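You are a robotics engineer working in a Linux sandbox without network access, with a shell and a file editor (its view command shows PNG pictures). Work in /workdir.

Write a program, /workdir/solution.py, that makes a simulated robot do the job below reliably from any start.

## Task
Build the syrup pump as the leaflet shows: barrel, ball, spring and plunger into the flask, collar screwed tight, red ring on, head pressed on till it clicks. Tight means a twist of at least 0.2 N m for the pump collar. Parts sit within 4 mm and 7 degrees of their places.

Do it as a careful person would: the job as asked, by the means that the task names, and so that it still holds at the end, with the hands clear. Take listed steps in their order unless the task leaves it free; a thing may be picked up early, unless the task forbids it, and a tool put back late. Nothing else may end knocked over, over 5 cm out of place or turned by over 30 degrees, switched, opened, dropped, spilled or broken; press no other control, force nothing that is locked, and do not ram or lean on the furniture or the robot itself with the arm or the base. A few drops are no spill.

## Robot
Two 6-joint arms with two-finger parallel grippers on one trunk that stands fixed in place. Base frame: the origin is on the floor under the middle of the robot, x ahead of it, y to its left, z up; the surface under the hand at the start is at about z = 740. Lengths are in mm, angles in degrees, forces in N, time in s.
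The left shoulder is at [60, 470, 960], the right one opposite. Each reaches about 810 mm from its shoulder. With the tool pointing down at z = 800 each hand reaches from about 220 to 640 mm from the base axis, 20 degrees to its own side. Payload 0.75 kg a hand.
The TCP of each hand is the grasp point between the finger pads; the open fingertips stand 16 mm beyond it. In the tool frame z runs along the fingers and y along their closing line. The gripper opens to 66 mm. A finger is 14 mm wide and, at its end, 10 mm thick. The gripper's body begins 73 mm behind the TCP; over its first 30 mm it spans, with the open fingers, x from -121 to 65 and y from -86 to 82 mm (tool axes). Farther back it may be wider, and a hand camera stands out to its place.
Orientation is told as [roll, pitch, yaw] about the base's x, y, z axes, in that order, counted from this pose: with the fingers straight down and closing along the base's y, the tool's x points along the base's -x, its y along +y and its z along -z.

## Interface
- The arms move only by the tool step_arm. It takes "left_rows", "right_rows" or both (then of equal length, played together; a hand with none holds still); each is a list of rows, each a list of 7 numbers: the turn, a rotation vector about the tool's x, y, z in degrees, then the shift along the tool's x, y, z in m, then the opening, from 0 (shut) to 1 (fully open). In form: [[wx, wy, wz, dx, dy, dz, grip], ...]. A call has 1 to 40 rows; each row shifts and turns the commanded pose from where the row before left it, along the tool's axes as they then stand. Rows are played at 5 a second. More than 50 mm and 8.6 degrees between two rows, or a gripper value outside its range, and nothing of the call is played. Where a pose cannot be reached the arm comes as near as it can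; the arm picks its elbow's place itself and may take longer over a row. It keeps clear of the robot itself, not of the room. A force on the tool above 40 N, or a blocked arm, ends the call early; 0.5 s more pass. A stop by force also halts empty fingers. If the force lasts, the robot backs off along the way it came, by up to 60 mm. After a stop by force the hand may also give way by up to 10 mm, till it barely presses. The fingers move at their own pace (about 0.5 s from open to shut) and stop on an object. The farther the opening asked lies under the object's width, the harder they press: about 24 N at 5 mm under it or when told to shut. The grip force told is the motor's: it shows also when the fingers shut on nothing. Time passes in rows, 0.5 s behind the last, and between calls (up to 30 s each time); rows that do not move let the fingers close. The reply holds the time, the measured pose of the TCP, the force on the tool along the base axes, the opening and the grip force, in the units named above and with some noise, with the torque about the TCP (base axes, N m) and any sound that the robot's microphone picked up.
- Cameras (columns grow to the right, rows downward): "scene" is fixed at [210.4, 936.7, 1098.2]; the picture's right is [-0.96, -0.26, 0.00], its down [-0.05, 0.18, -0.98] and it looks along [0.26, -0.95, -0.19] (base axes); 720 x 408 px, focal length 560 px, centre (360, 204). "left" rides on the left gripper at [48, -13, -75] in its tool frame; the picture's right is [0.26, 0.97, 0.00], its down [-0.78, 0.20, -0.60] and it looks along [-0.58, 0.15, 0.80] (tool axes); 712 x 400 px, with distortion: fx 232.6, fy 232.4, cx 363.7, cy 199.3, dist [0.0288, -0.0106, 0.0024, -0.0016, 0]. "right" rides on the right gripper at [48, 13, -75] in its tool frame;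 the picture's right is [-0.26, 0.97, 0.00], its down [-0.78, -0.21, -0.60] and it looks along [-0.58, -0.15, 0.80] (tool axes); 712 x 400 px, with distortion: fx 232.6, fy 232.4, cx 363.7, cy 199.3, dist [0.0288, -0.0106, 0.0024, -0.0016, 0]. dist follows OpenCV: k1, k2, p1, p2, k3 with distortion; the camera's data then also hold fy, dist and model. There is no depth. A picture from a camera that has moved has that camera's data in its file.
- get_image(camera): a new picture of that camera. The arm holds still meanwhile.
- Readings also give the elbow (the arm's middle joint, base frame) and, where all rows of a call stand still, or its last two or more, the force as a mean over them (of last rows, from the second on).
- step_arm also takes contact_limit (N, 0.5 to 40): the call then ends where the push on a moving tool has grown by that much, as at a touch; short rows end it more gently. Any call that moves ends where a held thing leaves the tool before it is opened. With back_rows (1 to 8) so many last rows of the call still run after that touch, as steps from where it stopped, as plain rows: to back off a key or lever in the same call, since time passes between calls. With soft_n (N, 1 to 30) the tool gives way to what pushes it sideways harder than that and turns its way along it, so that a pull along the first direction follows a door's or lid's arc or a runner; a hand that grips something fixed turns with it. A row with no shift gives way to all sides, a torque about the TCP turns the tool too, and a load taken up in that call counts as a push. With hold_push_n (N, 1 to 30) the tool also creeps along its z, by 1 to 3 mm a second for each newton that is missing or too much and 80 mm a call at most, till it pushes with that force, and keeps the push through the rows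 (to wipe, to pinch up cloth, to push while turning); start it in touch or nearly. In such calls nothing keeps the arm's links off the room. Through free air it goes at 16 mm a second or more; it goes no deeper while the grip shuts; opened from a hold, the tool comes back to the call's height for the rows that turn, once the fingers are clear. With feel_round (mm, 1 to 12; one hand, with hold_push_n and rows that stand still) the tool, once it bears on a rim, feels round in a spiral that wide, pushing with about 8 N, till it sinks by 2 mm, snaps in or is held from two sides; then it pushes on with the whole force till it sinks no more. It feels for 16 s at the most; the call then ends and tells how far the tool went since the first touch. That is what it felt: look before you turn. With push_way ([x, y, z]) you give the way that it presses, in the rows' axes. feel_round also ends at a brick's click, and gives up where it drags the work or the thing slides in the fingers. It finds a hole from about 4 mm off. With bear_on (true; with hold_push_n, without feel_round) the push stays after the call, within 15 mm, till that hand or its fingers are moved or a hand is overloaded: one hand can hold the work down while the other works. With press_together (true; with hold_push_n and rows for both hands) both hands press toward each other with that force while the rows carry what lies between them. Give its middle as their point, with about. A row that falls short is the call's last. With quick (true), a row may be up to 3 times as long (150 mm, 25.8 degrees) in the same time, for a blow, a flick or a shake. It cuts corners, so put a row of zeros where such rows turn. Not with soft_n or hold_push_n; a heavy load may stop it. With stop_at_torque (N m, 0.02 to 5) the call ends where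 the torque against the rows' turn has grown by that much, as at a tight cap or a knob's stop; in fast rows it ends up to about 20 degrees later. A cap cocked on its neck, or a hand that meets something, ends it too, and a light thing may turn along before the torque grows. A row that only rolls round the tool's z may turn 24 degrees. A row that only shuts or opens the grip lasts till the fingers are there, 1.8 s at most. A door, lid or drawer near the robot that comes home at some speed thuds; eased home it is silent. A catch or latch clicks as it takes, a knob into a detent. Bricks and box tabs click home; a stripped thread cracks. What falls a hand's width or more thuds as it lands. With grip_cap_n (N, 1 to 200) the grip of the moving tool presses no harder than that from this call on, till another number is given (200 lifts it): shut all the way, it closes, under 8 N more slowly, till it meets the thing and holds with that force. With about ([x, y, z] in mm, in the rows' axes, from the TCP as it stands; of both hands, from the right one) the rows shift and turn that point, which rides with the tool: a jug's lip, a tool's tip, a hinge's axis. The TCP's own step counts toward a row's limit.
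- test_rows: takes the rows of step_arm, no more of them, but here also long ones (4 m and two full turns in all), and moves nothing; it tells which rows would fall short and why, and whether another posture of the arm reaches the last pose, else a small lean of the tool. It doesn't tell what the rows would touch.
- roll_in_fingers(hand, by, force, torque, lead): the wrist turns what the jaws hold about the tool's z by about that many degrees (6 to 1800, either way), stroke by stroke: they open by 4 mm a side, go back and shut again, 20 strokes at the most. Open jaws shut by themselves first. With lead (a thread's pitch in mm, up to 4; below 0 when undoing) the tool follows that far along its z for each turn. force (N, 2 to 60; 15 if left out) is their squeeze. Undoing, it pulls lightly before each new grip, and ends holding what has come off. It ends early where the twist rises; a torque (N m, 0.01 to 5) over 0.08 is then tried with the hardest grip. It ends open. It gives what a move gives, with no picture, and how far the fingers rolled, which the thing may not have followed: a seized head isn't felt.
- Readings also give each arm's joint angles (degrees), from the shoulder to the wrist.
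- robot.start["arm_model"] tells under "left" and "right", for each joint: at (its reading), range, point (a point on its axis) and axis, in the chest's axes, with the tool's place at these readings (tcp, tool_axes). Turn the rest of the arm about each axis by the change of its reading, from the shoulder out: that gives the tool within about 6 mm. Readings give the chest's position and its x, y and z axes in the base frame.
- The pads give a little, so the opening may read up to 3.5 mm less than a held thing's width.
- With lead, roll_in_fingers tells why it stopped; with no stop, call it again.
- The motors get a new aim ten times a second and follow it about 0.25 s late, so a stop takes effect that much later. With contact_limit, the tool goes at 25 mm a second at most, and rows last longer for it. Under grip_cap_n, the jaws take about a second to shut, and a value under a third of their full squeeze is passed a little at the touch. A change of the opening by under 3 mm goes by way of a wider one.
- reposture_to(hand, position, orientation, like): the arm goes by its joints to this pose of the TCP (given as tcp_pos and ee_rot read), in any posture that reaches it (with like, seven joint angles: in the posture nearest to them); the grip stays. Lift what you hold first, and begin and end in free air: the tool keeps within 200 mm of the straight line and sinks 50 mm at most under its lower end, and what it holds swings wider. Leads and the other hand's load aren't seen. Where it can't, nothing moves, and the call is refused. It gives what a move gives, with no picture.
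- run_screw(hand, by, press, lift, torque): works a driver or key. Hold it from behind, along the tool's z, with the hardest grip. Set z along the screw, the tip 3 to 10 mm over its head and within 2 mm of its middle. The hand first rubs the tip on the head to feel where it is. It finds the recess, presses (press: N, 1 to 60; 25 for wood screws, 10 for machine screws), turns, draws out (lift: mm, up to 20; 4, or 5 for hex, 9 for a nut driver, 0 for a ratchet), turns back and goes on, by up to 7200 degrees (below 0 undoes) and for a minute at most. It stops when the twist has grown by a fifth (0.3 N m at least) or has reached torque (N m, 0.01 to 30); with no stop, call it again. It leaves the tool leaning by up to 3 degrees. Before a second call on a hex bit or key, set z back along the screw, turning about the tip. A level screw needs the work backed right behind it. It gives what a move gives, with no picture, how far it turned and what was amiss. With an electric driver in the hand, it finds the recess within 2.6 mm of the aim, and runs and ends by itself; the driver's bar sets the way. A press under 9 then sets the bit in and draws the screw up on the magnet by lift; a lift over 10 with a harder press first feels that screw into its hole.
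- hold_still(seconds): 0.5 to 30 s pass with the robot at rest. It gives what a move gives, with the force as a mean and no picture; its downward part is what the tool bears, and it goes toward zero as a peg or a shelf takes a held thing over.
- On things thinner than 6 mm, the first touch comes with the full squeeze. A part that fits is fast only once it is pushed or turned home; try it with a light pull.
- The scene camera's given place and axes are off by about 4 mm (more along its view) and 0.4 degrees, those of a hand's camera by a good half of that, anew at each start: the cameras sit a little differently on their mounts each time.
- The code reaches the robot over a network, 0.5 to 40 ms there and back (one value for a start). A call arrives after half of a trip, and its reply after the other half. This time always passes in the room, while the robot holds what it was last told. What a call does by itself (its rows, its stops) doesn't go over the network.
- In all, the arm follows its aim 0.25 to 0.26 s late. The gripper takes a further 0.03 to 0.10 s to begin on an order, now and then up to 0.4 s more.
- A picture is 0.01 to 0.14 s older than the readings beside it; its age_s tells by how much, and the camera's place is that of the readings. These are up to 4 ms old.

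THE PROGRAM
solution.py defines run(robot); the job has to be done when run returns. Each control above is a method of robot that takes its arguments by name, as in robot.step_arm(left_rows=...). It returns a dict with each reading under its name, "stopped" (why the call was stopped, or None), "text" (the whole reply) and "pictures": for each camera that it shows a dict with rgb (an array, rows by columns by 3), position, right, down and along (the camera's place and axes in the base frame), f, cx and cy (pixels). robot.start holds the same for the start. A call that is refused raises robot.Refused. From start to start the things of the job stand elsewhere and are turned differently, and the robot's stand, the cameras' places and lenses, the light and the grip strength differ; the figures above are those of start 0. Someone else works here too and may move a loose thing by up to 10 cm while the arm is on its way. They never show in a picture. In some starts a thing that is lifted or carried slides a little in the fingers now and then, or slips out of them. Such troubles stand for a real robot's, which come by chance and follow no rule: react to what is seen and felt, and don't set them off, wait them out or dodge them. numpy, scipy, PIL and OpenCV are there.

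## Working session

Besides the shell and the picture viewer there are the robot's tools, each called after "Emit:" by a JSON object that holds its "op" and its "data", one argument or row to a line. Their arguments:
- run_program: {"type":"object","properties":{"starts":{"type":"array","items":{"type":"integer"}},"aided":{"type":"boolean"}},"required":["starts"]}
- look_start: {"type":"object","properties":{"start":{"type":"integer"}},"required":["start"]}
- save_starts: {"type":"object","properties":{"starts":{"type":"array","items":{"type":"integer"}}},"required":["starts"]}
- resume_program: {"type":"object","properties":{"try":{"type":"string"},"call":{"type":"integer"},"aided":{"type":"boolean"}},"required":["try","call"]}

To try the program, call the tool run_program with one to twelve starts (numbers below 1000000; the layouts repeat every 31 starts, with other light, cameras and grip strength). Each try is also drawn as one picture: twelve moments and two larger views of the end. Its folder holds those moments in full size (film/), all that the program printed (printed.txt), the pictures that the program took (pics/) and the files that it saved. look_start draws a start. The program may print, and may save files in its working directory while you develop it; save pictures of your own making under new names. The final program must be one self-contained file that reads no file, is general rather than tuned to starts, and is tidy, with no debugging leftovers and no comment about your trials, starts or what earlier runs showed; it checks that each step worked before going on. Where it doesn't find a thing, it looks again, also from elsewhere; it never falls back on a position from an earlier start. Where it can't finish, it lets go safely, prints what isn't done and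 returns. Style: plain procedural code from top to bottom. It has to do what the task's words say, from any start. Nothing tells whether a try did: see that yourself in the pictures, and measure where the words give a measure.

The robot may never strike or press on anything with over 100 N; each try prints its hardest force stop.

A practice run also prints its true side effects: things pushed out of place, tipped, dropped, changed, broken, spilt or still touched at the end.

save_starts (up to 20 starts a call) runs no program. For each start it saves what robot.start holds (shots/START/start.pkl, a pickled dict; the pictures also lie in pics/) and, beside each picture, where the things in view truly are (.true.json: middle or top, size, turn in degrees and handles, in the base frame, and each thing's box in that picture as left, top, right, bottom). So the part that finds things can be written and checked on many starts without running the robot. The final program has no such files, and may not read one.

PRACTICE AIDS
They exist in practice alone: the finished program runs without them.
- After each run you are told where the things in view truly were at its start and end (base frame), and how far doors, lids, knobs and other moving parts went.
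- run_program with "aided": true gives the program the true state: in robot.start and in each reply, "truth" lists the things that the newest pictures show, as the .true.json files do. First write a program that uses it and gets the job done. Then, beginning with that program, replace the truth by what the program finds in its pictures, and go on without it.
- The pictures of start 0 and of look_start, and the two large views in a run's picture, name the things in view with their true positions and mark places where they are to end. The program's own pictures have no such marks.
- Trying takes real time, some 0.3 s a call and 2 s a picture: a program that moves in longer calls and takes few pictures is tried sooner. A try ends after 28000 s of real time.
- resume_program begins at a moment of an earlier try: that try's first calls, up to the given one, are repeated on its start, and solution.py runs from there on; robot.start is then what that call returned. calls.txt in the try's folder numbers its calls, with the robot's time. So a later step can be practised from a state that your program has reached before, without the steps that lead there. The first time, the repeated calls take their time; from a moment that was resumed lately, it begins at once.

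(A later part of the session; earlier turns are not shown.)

View /workdir/tmp/a.png

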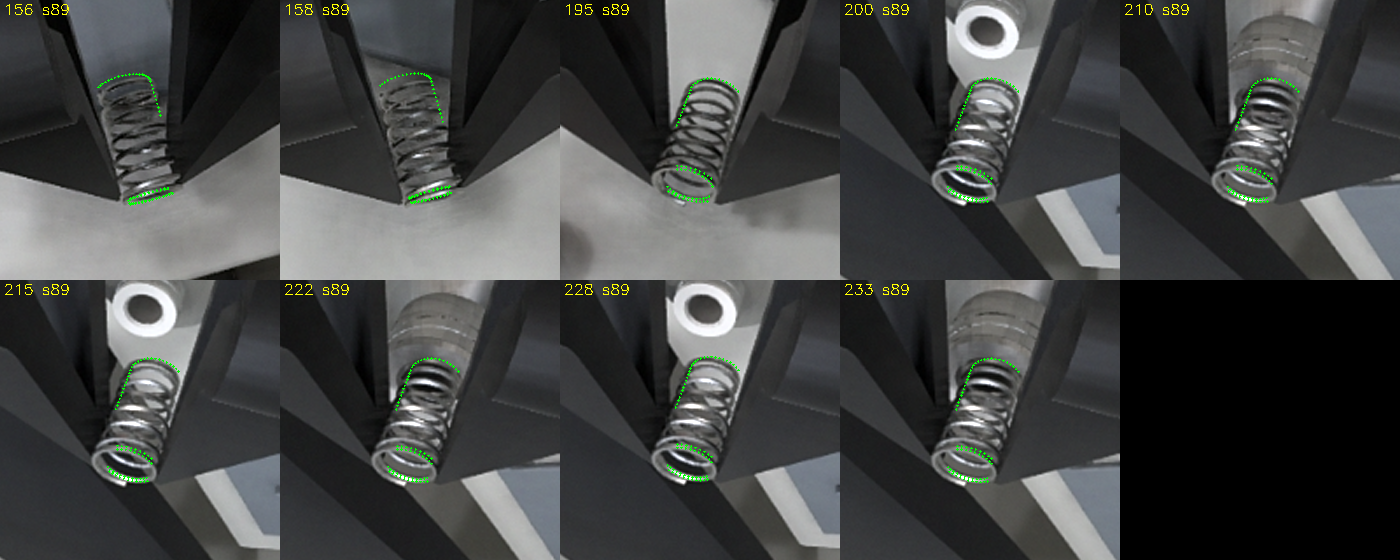

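```bash
cd /workdir && wc -l src/*.py && cat src/10_core.py src/15_shapes.py
```

```text
   368 src/10_core.py
    69 src/15_shapes.py
   176 src/20_camera.py
   117 src/30_calibrate.py
   168 src/40_outline.py
   113 src/50_room.py
   173 src/55_travel.py
   269 src/60_grasp.py
   237 src/65_find.py
   267 src/66_search.py
   118 src/70_handle.py
   300 src/80_build.py
  2375 total
"""Builds the syrup pump: barrel, ball, spring, plunger, collar, ring and head go onto the flask.

Lengths are in mm, angles in degrees. A pose is a pair (place, axes) in the base frame.
"""
import cv2
import numpy as np
from scipy import ndimage
from scipy.spatial.transform import Rotation

HANDS = ("left", "right")
SIDE = {"left": 1, "right": -1}
OTHER = {"left": "right", "right": "left"}
UP = np.array([0.0, 0.0, 1.0])
TABLE_Z, BOARD_Z = 740.0, 748.0
FULL_OPEN = 66.0

STATE = {}


class Trouble(Exception):
    """A step did not work out; it can be tried again."""


class Hopeless(Exception):
    """The job can't be finished."""


# ---------------------------------------------------------------- geometry

def unit(v):
    v = np.asarray(v, float)
    return v / (np.linalg.norm(v, axis=-1, keepdims=True) + 1e-12)


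def turn(vector):
    return Rotation.from_rotvec(vector, degrees=True).as_matrix()


def turn_of(axes):
    return Rotation.from_matrix(axes).as_rotvec(degrees=True)


def about_y(angle):
    c, s = np.cos(np.radians(angle)), np.sin(np.radians(angle))
    return np.array([[c, 0, s], [0, 1, 0], [-s, 0, c]])


def about_z(angle):
    c, s = np.cos(np.radians(angle)), np.sin(np.radians(angle))
    return np.array([[c, -s, 0], [s, c, 0], [0, 0, 1]])


def heading(angle):
    return about_z(angle)[:, 0]


def bearing(v):
    return np.degrees(np.arctan2(v[1], v[0]))


def wrap(angle):
    return (angle + 180) % 360 - 180


def angle_between(a, b):
    return np.degrees(np.arccos(np.clip(unit(a) @ unit(b), -1, 1)))


def frame_on(axis):
    """Axes whose z is the given direction."""
    z = unit(axis)
    x = unit(np.cross([0, 1, 0] if abs(z[1]) < 0.9 else [1, 0, 0], z))
    return np.column_stack([x, np.cross(z, x), z])


def circle(count):
    angles = np.linspace(0, 2 * np.pi, count, endpoint=False)
    return np.column_stack([np.cos(angles), np.sin(angles), 0 * angles])


def chain(outer, inner):
    return outer[0] + outer[1] @ inner[0], outer[1] @ inner[1]


def relative(outer, pose):
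    return (pose[0] - outer[0]) @ outer[1], outer[1].T @ pose[1]


def carry(pose, points):
    return pose[0] + np.asarray(points, float) @ pose[1].T


def moved(pose, shift):
    return pose[0] + shift, pose[1]


def spun(pose, point, angle):
    """The pose turned about the upright line through the point."""
    return point + about_z(angle) @ (pose[0] - point), about_z(angle) @ pose[1]


def best_of(entries, count=1):
    """The entries with the highest first values."""
    return sorted(entries, key=lambda entry: -entry[0])[:count]


def cheapest_first(entries):
    return sorted(entries, key=lambda entry: entry[0])


def solve(misfit, x, spread, scale, rounds=4, noise=0.5):
    """Robust least squares. The unknowns are expected at zero, give or take their spread.

    Returns the unknowns, the misfits left and the unknowns' covariance.
    """
    x, spread = np.array(x, float), np.array(spread, float)
    for _ in range(rounds):
        errors = misfit(x)
        slopes = np.array([(misfit(x + 1e-3 * step) - errors) * 1e3 for step in np.eye(len(x))])
        step = np.zeros(len(x))
        for _ in range(4):
            weighted = slopes / (1 + ((errors + step @ slopes) / scale) ** 2) / noise ** 2
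            normal = weighted @ slopes.T + np.diag(spread ** -2)
            step = -np.linalg.solve(normal, weighted @ errors + x / spread ** 2)
        x = x + step
    return x, misfit(x), np.linalg.inv(normal)


# ---------------------------------------------------------------- the arms' kinematics

UPPER_ARM = np.array([59.55, 0.0, 300.0])
FOREARM, WRIST_TO_TCP = 300.0, 199.8
TOOL_DOWN = np.diag([-1.0, 1.0, -1.0])
JOINT_LOW = np.array([-60, -60, 20, -160, 14, -168])
JOINT_HIGH = np.array([130, 69.5, 160, 160, 120, 168])
JOINT_GIVE = np.array([0.6, 0.25, 0.25, 1, 1, 2])  # degrees for each N m


def shoulder(hand):
    return np.array([60.0, 470.0 * SIDE[hand], 960.0])


def links(hand, q):
    """The elbow, the wrist, the tool's axes and the six joint axes."""
    s = SIDE[hand]
    waist = about_z(-s * q[0])
    fore = waist @ about_y(q[1] + q[2])
    rolled = fore @ about_z(-s * q[3])
    tool = rolled @ about_y(q[4]) @ about_z(-s * q[5])
    elbow = shoulder(hand) + waist @ about_y(q[1]) @ UPPER_ARM
    axes = np.array([-s * UP, waist[:, 1], waist[:, 1], -s * fore[:, 2], rolled[:, 1], -s * tool[:, 2]])
    return elbow, elbow + FOREARM * fore[:, 2], tool, axes


def forward(hand, q):
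    _, wrist, tool, _ = links(hand, q)
    return wrist + WRIST_TO_TCP * tool[:, 2], tool


def inverse(hand, place, axes):
    """The joint angles for a pose; out of reach, those of the stretched arm."""
    s = SIDE[hand]
    wrist = place - WRIST_TO_TCP * axes[:, 2] - shoulder(hand)
    upper = np.linalg.norm(UPPER_ARM)
    crook = np.arctan2(UPPER_ARM[0], UPPER_ARM[2])
    bend = np.arccos(np.clip((wrist @ wrist - upper ** 2 - FOREARM ** 2) / (2 * upper * FOREARM), -1, 1))
    lean = np.arctan2(np.hypot(*wrist[:2]), wrist[2])
    lean -= np.arctan2(FOREARM * np.sin(bend), upper + FOREARM * np.cos(bend))
    q = np.degrees([-s * np.arctan2(wrist[1], wrist[0]), lean - crook, bend + crook])
    m = (about_z(-s * q[0]) @ about_y(q[1] + q[2])).T @ axes
    return np.r_[q, np.degrees([-s * np.arctan2(m[1, 2], m[0, 2]), np.arccos(np.clip(m[2, 2], -1, 1)),
                                -s * np.arctan2(m[2, 1], -m[2, 0])])]


def weight_torque(hand, q):
    """The torque of the arm's own weight on each joint, N m."""
    elbow, wrist, tool, axes = links(hand, q)
    base = shoulder(hand)
    points = np.array([base, base, elbow, wrist, wrist, wrist])
    centres = np.array([(base + elbow) / 2, 0.45 * elbow + 0.55 * wrist, wrist + tool @ [-10, 0, 90]])
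    carried = np.array([[0.8, 0.7, 0.9]] * 2 + [[0, 0.7, 0.9]] + [[0, 0, 0.9]] * 3)
    moment = carried @ centres - carried.sum(1)[:, None] * points
    return 0.00981 * (moment[:, 0] * axes[:, 1] - moment[:, 1] * axes[:, 0])


def joint_error(hand, q):
    """What the joints truly stand beyond their readings."""
    arm = STATE[hand]
    return arm["offsets"] + arm["flex"] * (weight_torque(hand, q) - [0, 7, 3.8, 0, 0, 0])


def true_pose(hand, q):
    return forward(hand, q + joint_error(hand, q))


def joints_for(hand, place, axes):
    """The readings at which the tool truly has this pose."""
    q = inverse(hand, place, axes)
    return q - joint_error(hand, q)


def joint_margin(q):
    return min((q - JOINT_LOW).min(), (JOINT_HIGH - q).min())


def sag_and_drag(hand, q):
    """How far each joint hangs beyond its command, and how far friction makes it trail."""
    load = weight_torque(hand, q)
    sag = load * [0, 0.158, 0.145, 0.4, 0.2, 0] - [0, 0, 0, 0, 0.04, 0]
    return sag, np.array([0.29, 0.1 + 0.087 * abs(load[1]), 0.47, 0.2, 0.15, 0.3])


# ---------------------------------------------------------------- moving

def take_reply(reply):
    STATE["reply"] = reply
    for hand in HANDS:
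        axes = Rotation.from_euler("xyz", reply[hand + "_ee_rot"], degrees=True).as_matrix() @ TOOL_DOWN
        STATE[hand]["q"] = inverse(hand, np.array(reply[hand + "_tcp_pos"], float), axes)
        STATE[hand]["width"] = reply[hand + "_grip_width"]
    return reply


def begin(robot):
    STATE.clear()
    STATE.update({"robot": robot, "things": {}, "built": [], "unchecked": [], "ruled_out": [], "last place": {},
                  "board": np.zeros(3), "leaflet": None})
    for hand in HANDS:
        STATE[hand] = {"offsets": np.zeros(6), "flex": np.zeros(6), "mount": np.zeros(6), "grip": FULL_OPEN,
                       "holds": None, "rows": 0, "first picture": robot.start["pictures"][hand]}
    take_reply(robot.start)
    for hand in HANDS:
        STATE[hand]["command"] = STATE[hand]["q"].copy()


def tool_pose(hand):
    return true_pose(hand, STATE[hand]["q"])


def play(hand, commands):
    """Sends joint commands, one a row. Returns why the arm was stopped, if it was."""
    arm = STATE[hand]
    rows = []
    place, axes = forward(hand, arm["command"])
    for q in commands:
        goal, goal_axes = forward(hand, q)
        spin = turn_of(axes.T @ goal_axes)
        count = int(max(np.linalg.norm(goal - place) / 48, np.linalg.norm(spin) / 8.4)) + 1
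        for k in range(count):
            shift = (axes @ turn(spin * k / count)).T @ (goal - place) / count / 1000
            rows.append([float(v) for v in (*(spin / count), *shift, arm["grip"] / FULL_OPEN)])
        place, axes = goal, goal_axes
    arm["command"], arm["rows"] = np.array(commands[-1]), arm["rows"] + len(rows)
    for k in range(0, len(rows), 40):
        reply = take_reply(STATE["robot"].step_arm(**{hand + "_rows": rows[k:k + 40]}))
        if reply["stopped"] or "out of reach" in reply["text"]:
            lose_command(hand)
            return reply["stopped"] or "out of reach"
    return None


def lose_command(hand):
    """After a move that the robot steered itself, the command is only known roughly."""
    arm = STATE[hand]
    arm["command"] = arm["q"] - sag_and_drag(hand, arm["q"])[0]
    arm["rows"] = np.inf


def renew_command(hand):
    """In free air, gives the arm an absolute command at the place where it stands: the sum of many rows drifts."""
    arm = STATE[hand]
    command = arm["q"] - sag_and_drag(hand, arm["q"])[0]
    place, axes = forward(hand, command)
    angles = Rotation.from_matrix(axes @ TOOL_DOWN).as_euler("xyz", degrees=True)
    try:
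        take_reply(STATE["robot"].reposture_to(hand=hand, position=place.tolist(), orientation=angles.tolist(),
                                               like=np.insert(command, 2, 0).tolist()))
    except STATE["robot"].Refused:
        return
    arm["command"], arm["rows"] = command, 0


def follow(hand, path):
    """Leads the joints along a list of readings, making up for sag and friction."""
    commands, last, way = [], STATE[hand]["q"].copy(), np.zeros(6)
    for q in path:
        shifted = abs(q - last) > 0.08
        way[shifted] = np.sign(q - last)[shifted]
        last[shifted] = q[shifted]
        sag, drag = sag_and_drag(hand, q)
        commands.append(q - sag + way * drag)
    return play(hand, commands)


def joint_path(hand, start, goal, step=35.0):
    """Readings along a move by the joints, gentle at its ends."""
    rough = [forward(hand, start + (goal - start) * t) for t in np.linspace(0, 1, 7)]
    length = sum(max(np.linalg.norm(b[0] - a[0]) / step, np.linalg.norm(turn_of(a[1].T @ b[1])) / 7)
                 for a, b in zip(rough, rough[1:]))
    shares = np.cumsum([0.5] + [1.0] * int(length) + [0.5, 0.2])
    return [start + (goal - start) * t for t in shares / shares[-1]]


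def straight_path(hand, start, goal, step=10.0):
    """Readings along a straight move between two true poses."""
    spin = turn_of(start[1].T @ goal[1])
    count = int(max(np.linalg.norm(goal[0] - start[0]) / step, np.linalg.norm(spin) / 5)) + 1
    return [joints_for(hand, start[0] + (goal[0] - start[0]) * t, start[1] @ turn(spin * t))
            for t in np.arange(1, count + 1) / count]


def move_straight(hand, pose, step):
    stopped = follow(hand, straight_path(hand, tool_pose(hand), pose, step))
    if stopped:
        raise Trouble(f"the {hand} arm was stopped: {stopped}")


def joint_levers(hand, q, point):
    """How a point that rides with the tool moves for a degree at each joint."""
    here = carry(true_pose(hand, q), point)
    return np.column_stack([(carry(true_pose(hand, q + 0.01 * e), point) - here) * 100 for e in np.eye(6)])


def settle(hand, pose, point=(0, 0, 10), level=0.8, height=1.5, tries=8):
    """Works a point of the tool to where this pose has it, against friction. Returns what is left to go."""
    arm = STATE[hand]
    goal, aim = joints_for(hand, *pose), carry(pose, point)
    extra, highs = np.zeros(6), []
    for _ in range(tries):
        miss = aim - carry(tool_pose(hand), point)
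        highs.append(-miss[2])
        if np.hypot(*miss[:2]) < level and abs(miss[2]) < height or np.linalg.norm(miss) > 12:
            break
        rests_on_something = len(highs) > 3 and highs[-1] > height and abs(highs[-4] - highs[-1]) < 0.4
        if rests_on_something:
            play(hand, [bearing_down(hand, arm["q"], 0)])
            break
        step = np.where(abs(goal - arm["q"]) > [0.35, 0.6, 0.7, 1.2, 1.2, 1.0], goal - arm["q"], 0)
        levers = joint_levers(hand, arm["q"], point)
        weights = np.array([1, 1, 1 if abs(miss[2]) > height else 0.1])
        freedom = np.array([0.15, 0.5 if abs(miss[2]) > height else 0.02, 0.15, 1, 1, 0.01])
        scaled = weights[:, None] * levers * freedom
        step += freedom * np.linalg.solve(scaled.T @ scaled + 0.1 * np.eye(6), scaled.T @ (weights * (miss - levers @ step)))
        way = np.sign(step) * (abs(step) * np.linalg.norm(levers, axis=0) > 0.25) + np.sign(step) * (abs(step) > 0.9)
        way = np.sign(way)
        extra = np.where(way * extra > 0, extra, 0)
        sag, drag = sag_and_drag(hand, arm["q"])
        wanted = arm["q"] + step
        if play(hand, [np.where(way != 0, wanted - sag + [0.8, 0.8, 0.8, 0.5, 0.5, 0.8] * way * drag + extra, arm["command"])]):
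            break
        extra = np.clip(extra + 0.7 * (wanted - arm["q"]) * (way != 0), -0.6, 0.6)
    return aim - carry(tool_pose(hand), point)


def bearing_down(hand, q, force):
    """The command that makes the tool press down with about this force while it stands at these readings."""
    sag, drag = sag_and_drag(hand, q)
    torque = -force * np.degrees(joint_levers(hand, q, (0, 0, 10))[2]) / 1000
    return q - sag + JOINT_GIVE * torque + drag * np.sign(torque) * [0, 1, 1, 0, 0, 0] * min(force / 4, 1)


def set_grip(hand, width):
    arm = STATE[hand]
    arm["grip"] = float(np.clip(width, 0, FULL_OPEN))
    play(hand, [arm["command"]] * 2)
    if arm["grip"] > 0 and abs(arm["width"] - arm["grip"]) > 2:
        play(hand, [arm["command"]] * 2)
    return arm["width"]


# ---------------------------------------------------------------- the parts' shapes

def turned(*corners):
    """A solid turned about z, from the corners (radius, height) of its section, counter-clockwise."""
    return np.array(corners, float), (np.zeros(3), np.eye(3))


def rod(start, end, radius):
    along = np.subtract(end, start)
    length = np.linalg.norm(along)
    return turned((0, 0), (radius, 0), (radius, length), (0, length))[0], (np.array(start, float), frame_on(along))


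SHAPES = {
    "flask": [turned((0, 0), (47.5, 0), (47.5, 98), (45.1, 108), (37.5, 119), (16.7, 132), (16.7, 150), (12.5, 150),
                     (12.5, 100), (0, 100))],
    "barrel": [turned((0, 0), (4, 0), (4, 60), (11.75, 68), (11.75, 135), (16, 135), (16, 138), (10.4, 138),
                      (9, 136.5), (9, 72), (0, 72))],
    "ball": [turned(*[(6 * np.sin(a), 6 - 6 * np.cos(a)) for a in np.linspace(0, np.pi, 13)])],
    "spring": [turned((6.3, 0), (7.6, 0), (7.6, 30), (6.3, 30))],
    "plunger": [turned((0, 0), (8.5, 0), (8.5, 10.5), (5, 10.5), (5, 73), (4, 74), (0, 74))],
    "collar": [turned((18, 0), (21.5, 0), (21.5, 20), (5.65, 20), (5.65, 17), (18, 17))],
    "ring": [turned((5.7, 0), (11, 0), (11, 13), (5.7, 13))],
    "head": [turned((5.3, 0), (11, 0), (11, 17), (16, 17), (16, 27), (14, 29), (0, 29), (0, 12), (5.3, 12)),
             rod((14, 0, 21.5), (47, 0, 20.8), 3.75), rod((46, 0, 21.3), (52.5, 0, 10.3), 3.7)],
}
HEIGHT = {name: solids[0][0][:, 1].max() for name, solids in SHAPES.items()}


def solids_of(name, pose):
    return [(profile, chain(pose, local)) for profile, local in SHAPES[name]]


def middle_of(name, pose):
    return carry(pose, (0, 0, HEIGHT[name] / 2))


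def inside_profile(profile, r, z):
    a, b = profile, np.roll(profile, -1, 0)
    a, b = a[a[:, 1] != b[:, 1]], b[a[:, 1] != b[:, 1]]
    share = (z[..., None] - a[:, 1]) / (b[:, 1] - a[:, 1])
    return ((share >= 0) & (share < 1) & (r[..., None] < a[:, 0] + share * (b[:, 0] - a[:, 0]))).sum(-1) % 2 == 1


def distance_to(solid, points):
    """How far each point is from the solid; below zero inside it."""
    profile, (place, axes) = solid
    local = (points - place) @ axes
    spots = np.column_stack([np.hypot(local[:, 0], local[:, 1]), local[:, 2]])
    steps = np.roll(profile, -1, 0) - profile
    offsets = spots[:, None] - profile
    shares = np.clip((offsets * steps).sum(2) / (steps * steps).sum(1), 0, 1)
    distance = np.linalg.norm(offsets - shares[..., None] * steps, axis=2).min(1)
    return np.where(inside_profile(profile, *spots.T), -distance, distance)


def surface_points(solids, spacing):
    points = []
    for profile, pose in solids:
        for a, b in zip(profile, np.roll(profile, -1, 0)):
            for r, z in np.linspace(a, b, int(np.linalg.norm(b - a) / spacing) + 1, endpoint=False):
                points.append(carry(pose, r * circle(4 * int(np.ceil(1.6 * r / spacing)) or 1) + z * UP))
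    return np.vstack(points)


SURFACE = {name: surface_points(solids, 1.5) for name, solids in SHAPES.items()}
```

```bash
cd /workdir && cat src/80_build.py src/70_handle.py
```

```text
# ---------------------------------------------------------------- building the pump

ORDER = ("barrel", "ball", "spring", "plunger", "collar", "ring", "head")
PITCH = 4.0

# The narrow passes on a part's way down: the height on the part that leads, and the height on the pump that it meets.
PASSES = {"barrel": ((0, 150), (64, 150)), "ball": (), "spring": ((0, 153),), "plunger": ((0, 153),),
          "collar": ((17, None), (0, 153)), "ring": ((0, None),), "head": ((0, None),)}

# Offsets for one try after another, along and across the camera's line of sight, as shares of a part's play.
PROBES = np.array([[0, 0, 0], [0.4, 0, 0], [1, 0, 0], [-1, 0, 0], [0, 1, 0], [0, -1, 0]])


def centre_line(height):
    """The point at this height on the line that the next part has to follow."""
    point = on_pump(height)[0]
    if "plunger" not in STATE["built"]:
        return point
    foot, axes = STATE["things"]["plunger"]
    return foot + axes[:, 2] * (point[2] - foot[2]) / axes[2, 2]


def put_on(name, plan):
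    """Lowers the part in the left hand into or onto the pump, and lets go of it there."""
    arm = STATE["left"]
    _, in_hand, angle, _ = plan
    hold_as("left", in_hand)
    park("right")
    look_at_pump(tool_for(on_pump(ENTRY[name] + 18, angle), in_hand))
    end = let_go_height(name, arm["in_hand"], arm["pinch"][1])
    if end is None or abs(lean_of(arm["in_hand"]) - lean_of(in_hand)) > 6 \
            or reachable("left", tool_for(on_pump(ENTRY[name] + 12, angle), arm["in_hand"])) is None:
        raise Trouble(f"the {name} has shifted in the fingers")
    line_of_sight = tool_for(on_pump(0, angle), in_hand)[1] @ (PAD - LEFT_CAMERA_PLACE)
    aside = about_z(bearing(line_of_sight)) @ PROBES[STATE["probes"]] * (3 if name == "spring" else 1.8)

    def lower(height, lead, step, offset=0.0):
        """Brings the part's lower end to this height, with the point lead above it on the centre line."""
        tool = tool_for((centre_line(height + lead) + offset - lead * UP, about_z(angle)), arm["in_hand"])
        move_straight("left", tool, step)
        return tool

    def is_above(height):
        return chain(tool_pose("left"), arm["in_hand"])[0][2] > on_pump(max(height, LET_GO[name][1] + 3))[0][2]

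    def gets_past(height, lead):
        """Lines the part up over a narrow pass and takes it through, at a second push if need be."""
        settle("left", lower(height + 3.5, lead, 3, aside), carry(arm["in_hand"], (0, 0, lead)), 0.6)
        for more in (0, 3):
            lower(max(height - 8, end) - more, lead, 1.5, aside)
            if not is_above(height - 4.4):
                return True
        return False

    travel("left", joints_for("left", *tool_for((centre_line(ENTRY[name] + 14), about_z(angle)), arm["in_hand"])))
    stem_top = STATE["things"]["plunger"][0][2] + HEIGHT["plunger"] - on_pump(0)[0][2] if "plunger" in STATE["built"] else 0
    passed = all(gets_past((height or stem_top) - lead, lead) for lead, height in PASSES[name])
    if passed:
        if name == "ball":
            settle("left", lower(end + 2, 6, 3), middle_of(name, arm["in_hand"]), 0.8)
        lower(end, 0, 2.5)
        sight_load("left", [look("left")])
    if not passed or is_above(end + 5) or not grips("left", arm["pinch"][1]):
        STATE["probes"] += 1
        if grips("left", arm["pinch"][1]):
            rise = ENTRY[name] + 14 - (chain(tool_pose("left"), arm["in_hand"])[0] - on_pump(0)[0])[2]
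            move_straight("left", moved(tool_pose("left"), rise * UP), 3)
        raise Trouble(f"the {name} did not go on")
    STATE["unchecked"], STATE["slipped"] = [name], False
    held = chain(tool_pose("left"), arm["in_hand"])
    let_go("left", on_pump(end, bearing(held[1][:, 0])) if name in UNFASTENED else on_pump(SEAT[name]))


def is_on(name):
    """Looks whether the part that was let go over the pump has got where it should. If not, notes where it is."""
    things, seat = STATE["things"], on_pump(SEAT[name])
    set_grip("left", FULL_OPEN)
    seen, pose = name in ("ball", "spring") and is_in_bore(name), seat
    if not seen and name != "ball":
        seen, pose = sight_on_pump(name, look_at_pump(moved(tool_pose("left"), 5 * UP)))
        seat = on_pump(SEAT[name])
    STATE["unchecked"] = []
    if not seen:
        lose_sight_of(name, seat[0])
        return False
    high = pose[0][2] - seat[0][2]
    if -4 < high < UNFASTENED.get(name, 0) + 4.5 and np.linalg.norm((pose[0] - seat[0])[:2]) < 4 \
            and angle_between(pose[1][:, 2], UP) < 7:
        things[name] = on_pump(SEAT[name] + high * (name in UNFASTENED), bearing(pose[1][:, 0]))
        return True
    things[name] = pose
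    return False


def add_part(name):
    """Gets the part onto the pump, starting over from wherever a mishap leaves it."""
    detour = 6.0
    for _ in range(24):
        try:
            hand = next((hand for hand in HANDS if STATE[hand]["holds"]), None)
            plan = hand == "left" and STATE["probes"] < len(PROBES) \
                and way_onto_pump(name, STATE[hand]["in_hand"], STATE[hand]["pinch"][1], 2)
            if plan:
                put_on(name, plan)
            elif hand:
                put_down(hand)
                detour += 6
            elif STATE["unchecked"]:
                if is_on(name):
                    STATE["built"].append(name)
                    if name in ("ball", "spring"):
                        del STATE["things"][name]
                    return
                print(f"the {name} is not in its place")
            elif name in STATE["things"]:
                STATE["probes"] = 0
                take(name, detour)
            else:
                search(name)
        except Trouble as trouble:
            print(trouble)
            regain()
    raise Hopeless(f"the {name} could not be put on")


def plan_stroke(name, wanted):
    """The best stroke that turns a part on the pump toward the angle wanted: the tool's first pose and the angle."""
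    pose, way = STATE["things"][name], 1 if wanted > 0 else -1
    pinched, steps = pose[0] + {"collar": 14, "head": 22}[name] * UP, int(np.ceil(abs(wanted) / 10))
    strokes = []
    for lean in (0, 7, -7, 14, -14, 24, -24):
        frames = [about_z(way * angle) @ about_y(180 - lean) for angle in range(0, 360, 10)]
        tools = [(pinched - 9 * axes[:, 2], axes) for axes in frames]
        postures = [reachable("left", tool, 3) for tool in tools] * 2
        for first in range(36):
            if postures[first] is None or name == "head" and abs(frames[first][:, 1] @ pose[1][:, 0]) > 0.6:
                continue
            last = first
            while last - first < steps and postures[last + 1] is not None and abs(postures[last + 1] - postures[last]).max() < 30:
                last += 1
            cost = 10 * (1 - (last - first) / max(steps, 1)) + abs(lean) / 5 + posture_cost(postures[first]) / 3
            strokes.append((cost, tools[first], postures[first:last + 1]))
    for _, tool, path in cheapest_first(strokes)[:30]:
        if is_clear("left", path[::3], FULL_OPEN, standing_solids(but=(name,)), None, 2, 2) \
                and way_out("left", tool, FULL_OPEN, standing_solids())[0] > 2:
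            return tool, way * min(abs(wanted), 10 * (len(path) - 1))
    raise Trouble(f"the {name} is out of reach for turning")


def sight_for_turning(name, wanted):
    """Looks at the part on the pump from where the hand will grip it. Returns how high it is above its seat."""
    tool = plan_stroke(name, wanted)[0]
    park("right")
    set_grip("left", FULL_OPEN)
    STATE["built"].remove(name)
    STATE["unchecked"] = [name]
    try:
        seen, pose = sight_on_pump(name, look_at_pump(moved(tool, way_out("left", tool, FULL_OPEN, standing_solids())[1])))
    finally:
        STATE["built"].append(name)
        STATE["unchecked"] = []
    if not seen:
        raise Trouble(f"the {name} is not to be seen on the pump")
    STATE["things"][name] = middle_of(name, pose) - HEIGHT[name] / 2 * UP, about_z(bearing(pose[1][:, 0]))
    return STATE["things"][name][0][2] - on_pump(SEAT[name])[0][2]


def grip_for_turning(name, tool):
    reach_in("left", tool, FULL_OPEN)
    set_grip("left", 0)
    if not grips("left", PINCHES[name][0][1]):
        set_grip("left", FULL_OPEN)
        raise Trouble(f"the fingers missed the {name}")


def release():
    play("left", [bearing_down("left", STATE["left"]["q"], 0)])
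    set_grip("left", FULL_OPEN)
    back_off("left")


def turn_on_pump(name, wanted):
    """Grips a part on the pump and turns it toward the angle wanted. Returns whether it got there in this stroke."""
    tool, angle = plan_stroke(name, wanted)
    grip_for_turning(name, tool)
    tool, pose = tool_pose("left"), STATE["things"][name]
    path = [spun(tool, pose[0], a) for a in np.linspace(0, angle, int(abs(angle) / 6) + 2)[1:]]
    if follow("left", [joints_for("left", *tool) for tool in path]):
        raise Trouble(f"the hand was stopped while it turned the {name}")
    STATE["things"][name] = spun(pose, pose[0], angle)
    return angle == wanted


def screw_stroke(press, idle):
    """Turns the collar on by one stroke. Returns the twist that it took beyond the idle torque at the hardest."""
    tool, span = plan_stroke("collar", -330)
    grip_for_turning("collar", tool)
    tool = np.r_[tool[0][:2], tool_pose("left")[0][2]], tool[1]
    angle, twists = 0, [0.0] * 4
    while angle >= span and twists[-1] < 0.36 and min(twists[-3:]) < 0.28 and min(twists[-6:]) < 0.14:
        pose = moved(spun(tool, STATE["things"]["collar"][0], angle), PITCH * angle / 360 * UP)
        if play("left", [bearing_down("left", joints_for("left", *pose), press)] * (1 if angle else 2)):
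            raise Trouble("the hand was stopped while it turned the collar")
        torque = STATE["reply"]["left_torque"][2]
        if angle and len(idle) < 25:
            idle.append(torque)
        twists.append(torque - np.median(idle) if len(idle) > 5 else 0)
        angle -= 3 if twists[-1] > 0.09 else 10
    release()
    return max(twists)


def tighten():
    """Screws the collar down till it is on its seat and has taken a firm twist."""
    idle, twist, press = [], 0.0, 6.0
    for _ in range(24):
        try:
            high = sight_for_turning("collar", -330)
            if twist > 0.26 and high < 2.5:
                return
            if twist > 0.26:
                print("the collar binds above its seat")
                turn_on_pump("collar", 120)
                release()
                twist = 0.0
            else:
                press = min(press + 3 * (twist > 0.12), 15)
                twist = screw_stroke(press, idle)
        except Trouble as trouble:
            print(trouble)
            regain()
    raise Hopeless("the collar could not be screwed tight")


def press_home():
    """Presses the gripped head down, harder and harder, till it clicks."""
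    tool = tool_pose("left")
    for force in range(4, 23, 3):
        here = np.r_[tool[0][:2], tool_pose("left")[0][2]], tool[1]
        if play("left", [bearing_down("left", joints_for("left", *here), force)] * 2):
            raise Trouble("the hand was stopped while it pressed the head")
        if STATE["reply"].get("heard"):
            play("left", [bearing_down("left", STATE["left"]["q"], force)] * 2)
            return True
    return False


def finish_head():
    """Turns the spout over the label and presses the head on till it clicks."""
    presses, clicked, STATE["label"] = 0, False, None
    for _ in range(12):
        try:
            if STATE["label"] is None:
                STATE["label"] = find_label()
            high = sight_for_turning("head", wrap(STATE["label"] - bearing(STATE["things"]["head"][1][:, 0])))
            off = wrap(STATE["label"] - bearing(STATE["things"]["head"][1][:, 0]))
            if abs(off) < 3.5 and high < 2 and (clicked or presses > 1):
                return
            if turn_on_pump("head", off) and not (clicked and high < 2):
                clicked, presses = press_home() or clicked, presses + 1
            release()
        except Trouble as trouble:
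            print(trouble)
            regain()
    raise Hopeless("the head could not be pressed home with its spout over the label")


def stand_down():
    """Sets down what is still held and takes both hands clear."""
    for hand in HANDS:
        for _ in range(3):
            try:
                if STATE[hand]["holds"]:
                    put_down(hand)
                travel(hand, REST)
                break
            except Trouble as trouble:
                print(trouble)
                regain()


def run(robot):
    begin(robot)
    done = []
    try:
        first_look()
        for name in ORDER:
            add_part(name)
            if name == "collar":
                tighten()
            if name == "head":
                finish_head()
            done.append(name)
            print(f"the {name} is in place")
    except (Trouble, Hopeless, robot.Refused) as trouble:
        print(f"Not done: {', '.join(name for name in ORDER if name not in done)}, because {trouble}")
        regain()
    stand_down()


# ---------------------------------------------------------------- taking and setting down

def grips(hand, width):
    """Whether the fingers are shut on something of this width."""
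    return width - 4.5 < STATE[hand]["width"] < width + 3


def squared_up(in_hand, height):
    """The part's pose in the hand once the fingers have centred it between them."""
    axis = in_hand[1][:, 2]
    pose = nudged(in_hand, np.r_[0, 0, 0, np.degrees(np.cross(axis, unit(axis * [1, 0, 1])))], height)
    return moved(pose, -carry(pose, (0, 0, height)) * [0, 1, 0])


def shove(name, detour):
    """Shoves a part that can't be gripped where it lies."""
    hand, tool, shift = choose_shove(name, detour)
    park(OTHER[hand])
    reach_in(hand, tool, 0)
    STATE["things"][name] = moved(STATE["things"][name], shift)
    move_straight(hand, moved(tool, shift + 7 * unit(shift)), 2)
    move_straight(hand, moved(tool, shift), 2)
    back_off(hand)


def take(name, detour):
    """Has a close look at the part and picks it up, with whichever hand does it better."""
    things = STATE["things"]
    grip = choose_grip(name, things[name], detour)
    if grip is None:
        sight_part(name, views_round(middle_of(name, things[name]), 70, 160))
        grip = choose_grip(name, things[name], detour)
    for _ in range(3):
        if grip is None:
            return shove(name, detour)
        hand, looked_from = grip["hand"], grip["tool"]
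        park(OTHER[hand])
        set_grip(hand, FULL_OPEN)
        views = two_looks(hand, moved(looked_from, 45 * UP), solids_of(name, things[name]), standing_solids(but=(name,)))
        pose = sight_part(name, views)
        grip = choose_grip(name, things[name], detour, grip)
        if grip and grip["hand"] == hand and np.linalg.norm(grip["tool"][0] - looked_from[0]) < 30 \
                and np.trace(grip["tool"][1].T @ looked_from[1]) > 2.6:
            break
    else:
        raise Trouble(f"the looks at the {name} do not agree")
    arm, (height, width) = STATE[hand], grip["pinch"]
    reach_in(hand, moved(grip["tool"], np.maximum(pose[0] - things[name][0], [-np.inf, -np.inf, -2])), grip["opening"])
    in_hand = squared_up(relative(tool_pose(hand), pose), height)
    set_grip(hand, 0)
    if not grips(hand, width):
        set_grip(hand, grip["opening"])
        raise Trouble(f"the fingers missed the {name}")
    del things[name]
    STATE["ruled_out"].clear()
    arm.update(holds=name, in_hand=in_hand, pinch=grip["pinch"])
    move_straight(hand, moved(tool_pose(hand), 22 * UP), 4)
    back_off(hand)
    sight_load(hand, [look(hand)])


def let_go(hand, pose):
    """Opens the fingers on a part that is to stay at this pose, and backs off."""
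    arm = STATE[hand]
    STATE["things"][arm["holds"]], arm["holds"] = pose, None
    set_grip(hand, arm["pinch"][1] + 12)
    back_off(hand)


def put_down(hand):
    """Sets the held part down where the left hand can take it well."""
    arm = STATE[hand]
    park(OTHER[hand])
    name, (pose, in_hand) = arm["holds"], choose_place(hand)
    hold_as(hand, in_hand)
    travel(hand, joints_for(hand, *tool_for(moved(pose, 25 * UP), in_hand)))
    sight_load(hand, [look(hand)])
    if np.trace(arm["in_hand"][1].T @ in_hand[1]) < 2.95:
        raise Trouble(f"the {name} has turned in the fingers")
    tool = tool_for(pose, arm["in_hand"])
    move_straight(hand, moved(tool, 7 * UP), 4)
    settle(hand, moved(tool, 7 * UP), level=1.5, height=2, tries=3)
    for depth in (2, 5, 8, 11):
        move_straight(hand, moved(tool, -depth * UP), 1.2)
        if tool_pose(hand)[0][2] > tool[0][2] - depth + 2.5:
            break
    play(hand, [bearing_down(hand, arm["q"], 0)])
    if not grips(hand, arm["pinch"][1]) or tool_pose(hand)[0][2] > tool[0][2] + 7:
        raise Trouble(f"the {name} did not come down on the table")
    let_go(hand, pose)


def hold_as(hand, in_hand):
    """Takes another of the poses that come to the same for the held part."""
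    arm = STATE[hand]
    pinched = carry(arm["in_hand"], (0, 0, arm["pinch"][0]))
    arm["in_hand"], arm["pinch"] = in_hand, ((pinched - in_hand[0]) @ in_hand[1][:, 2], arm["pinch"][1])


def regain():
    """After a mishap: notes what has left the fingers, and takes both hands into free air."""
    for hand in HANDS:
        arm = STATE[hand]
        name = arm["holds"]
        if name and not grips(hand, arm["pinch"][1]):
            print(f"the {name} has slipped out of the fingers")
            place, arm["holds"] = middle_of(name, chain(tool_pose(hand), arm["in_hand"])), None
            lose_sight_of(name, place)
            if np.linalg.norm((place - on_pump(0)[0])[:2]) < 12:
                STATE["things"][name], STATE["unchecked"], STATE["slipped"] = on_pump(SEAT[name]), [name], True
        if not arm["holds"] and arm["grip"] == 0:
            set_grip(hand, arm["width"] + 14)
        try:
            back_off(hand)
        except Trouble as trouble:
            print(trouble)
```

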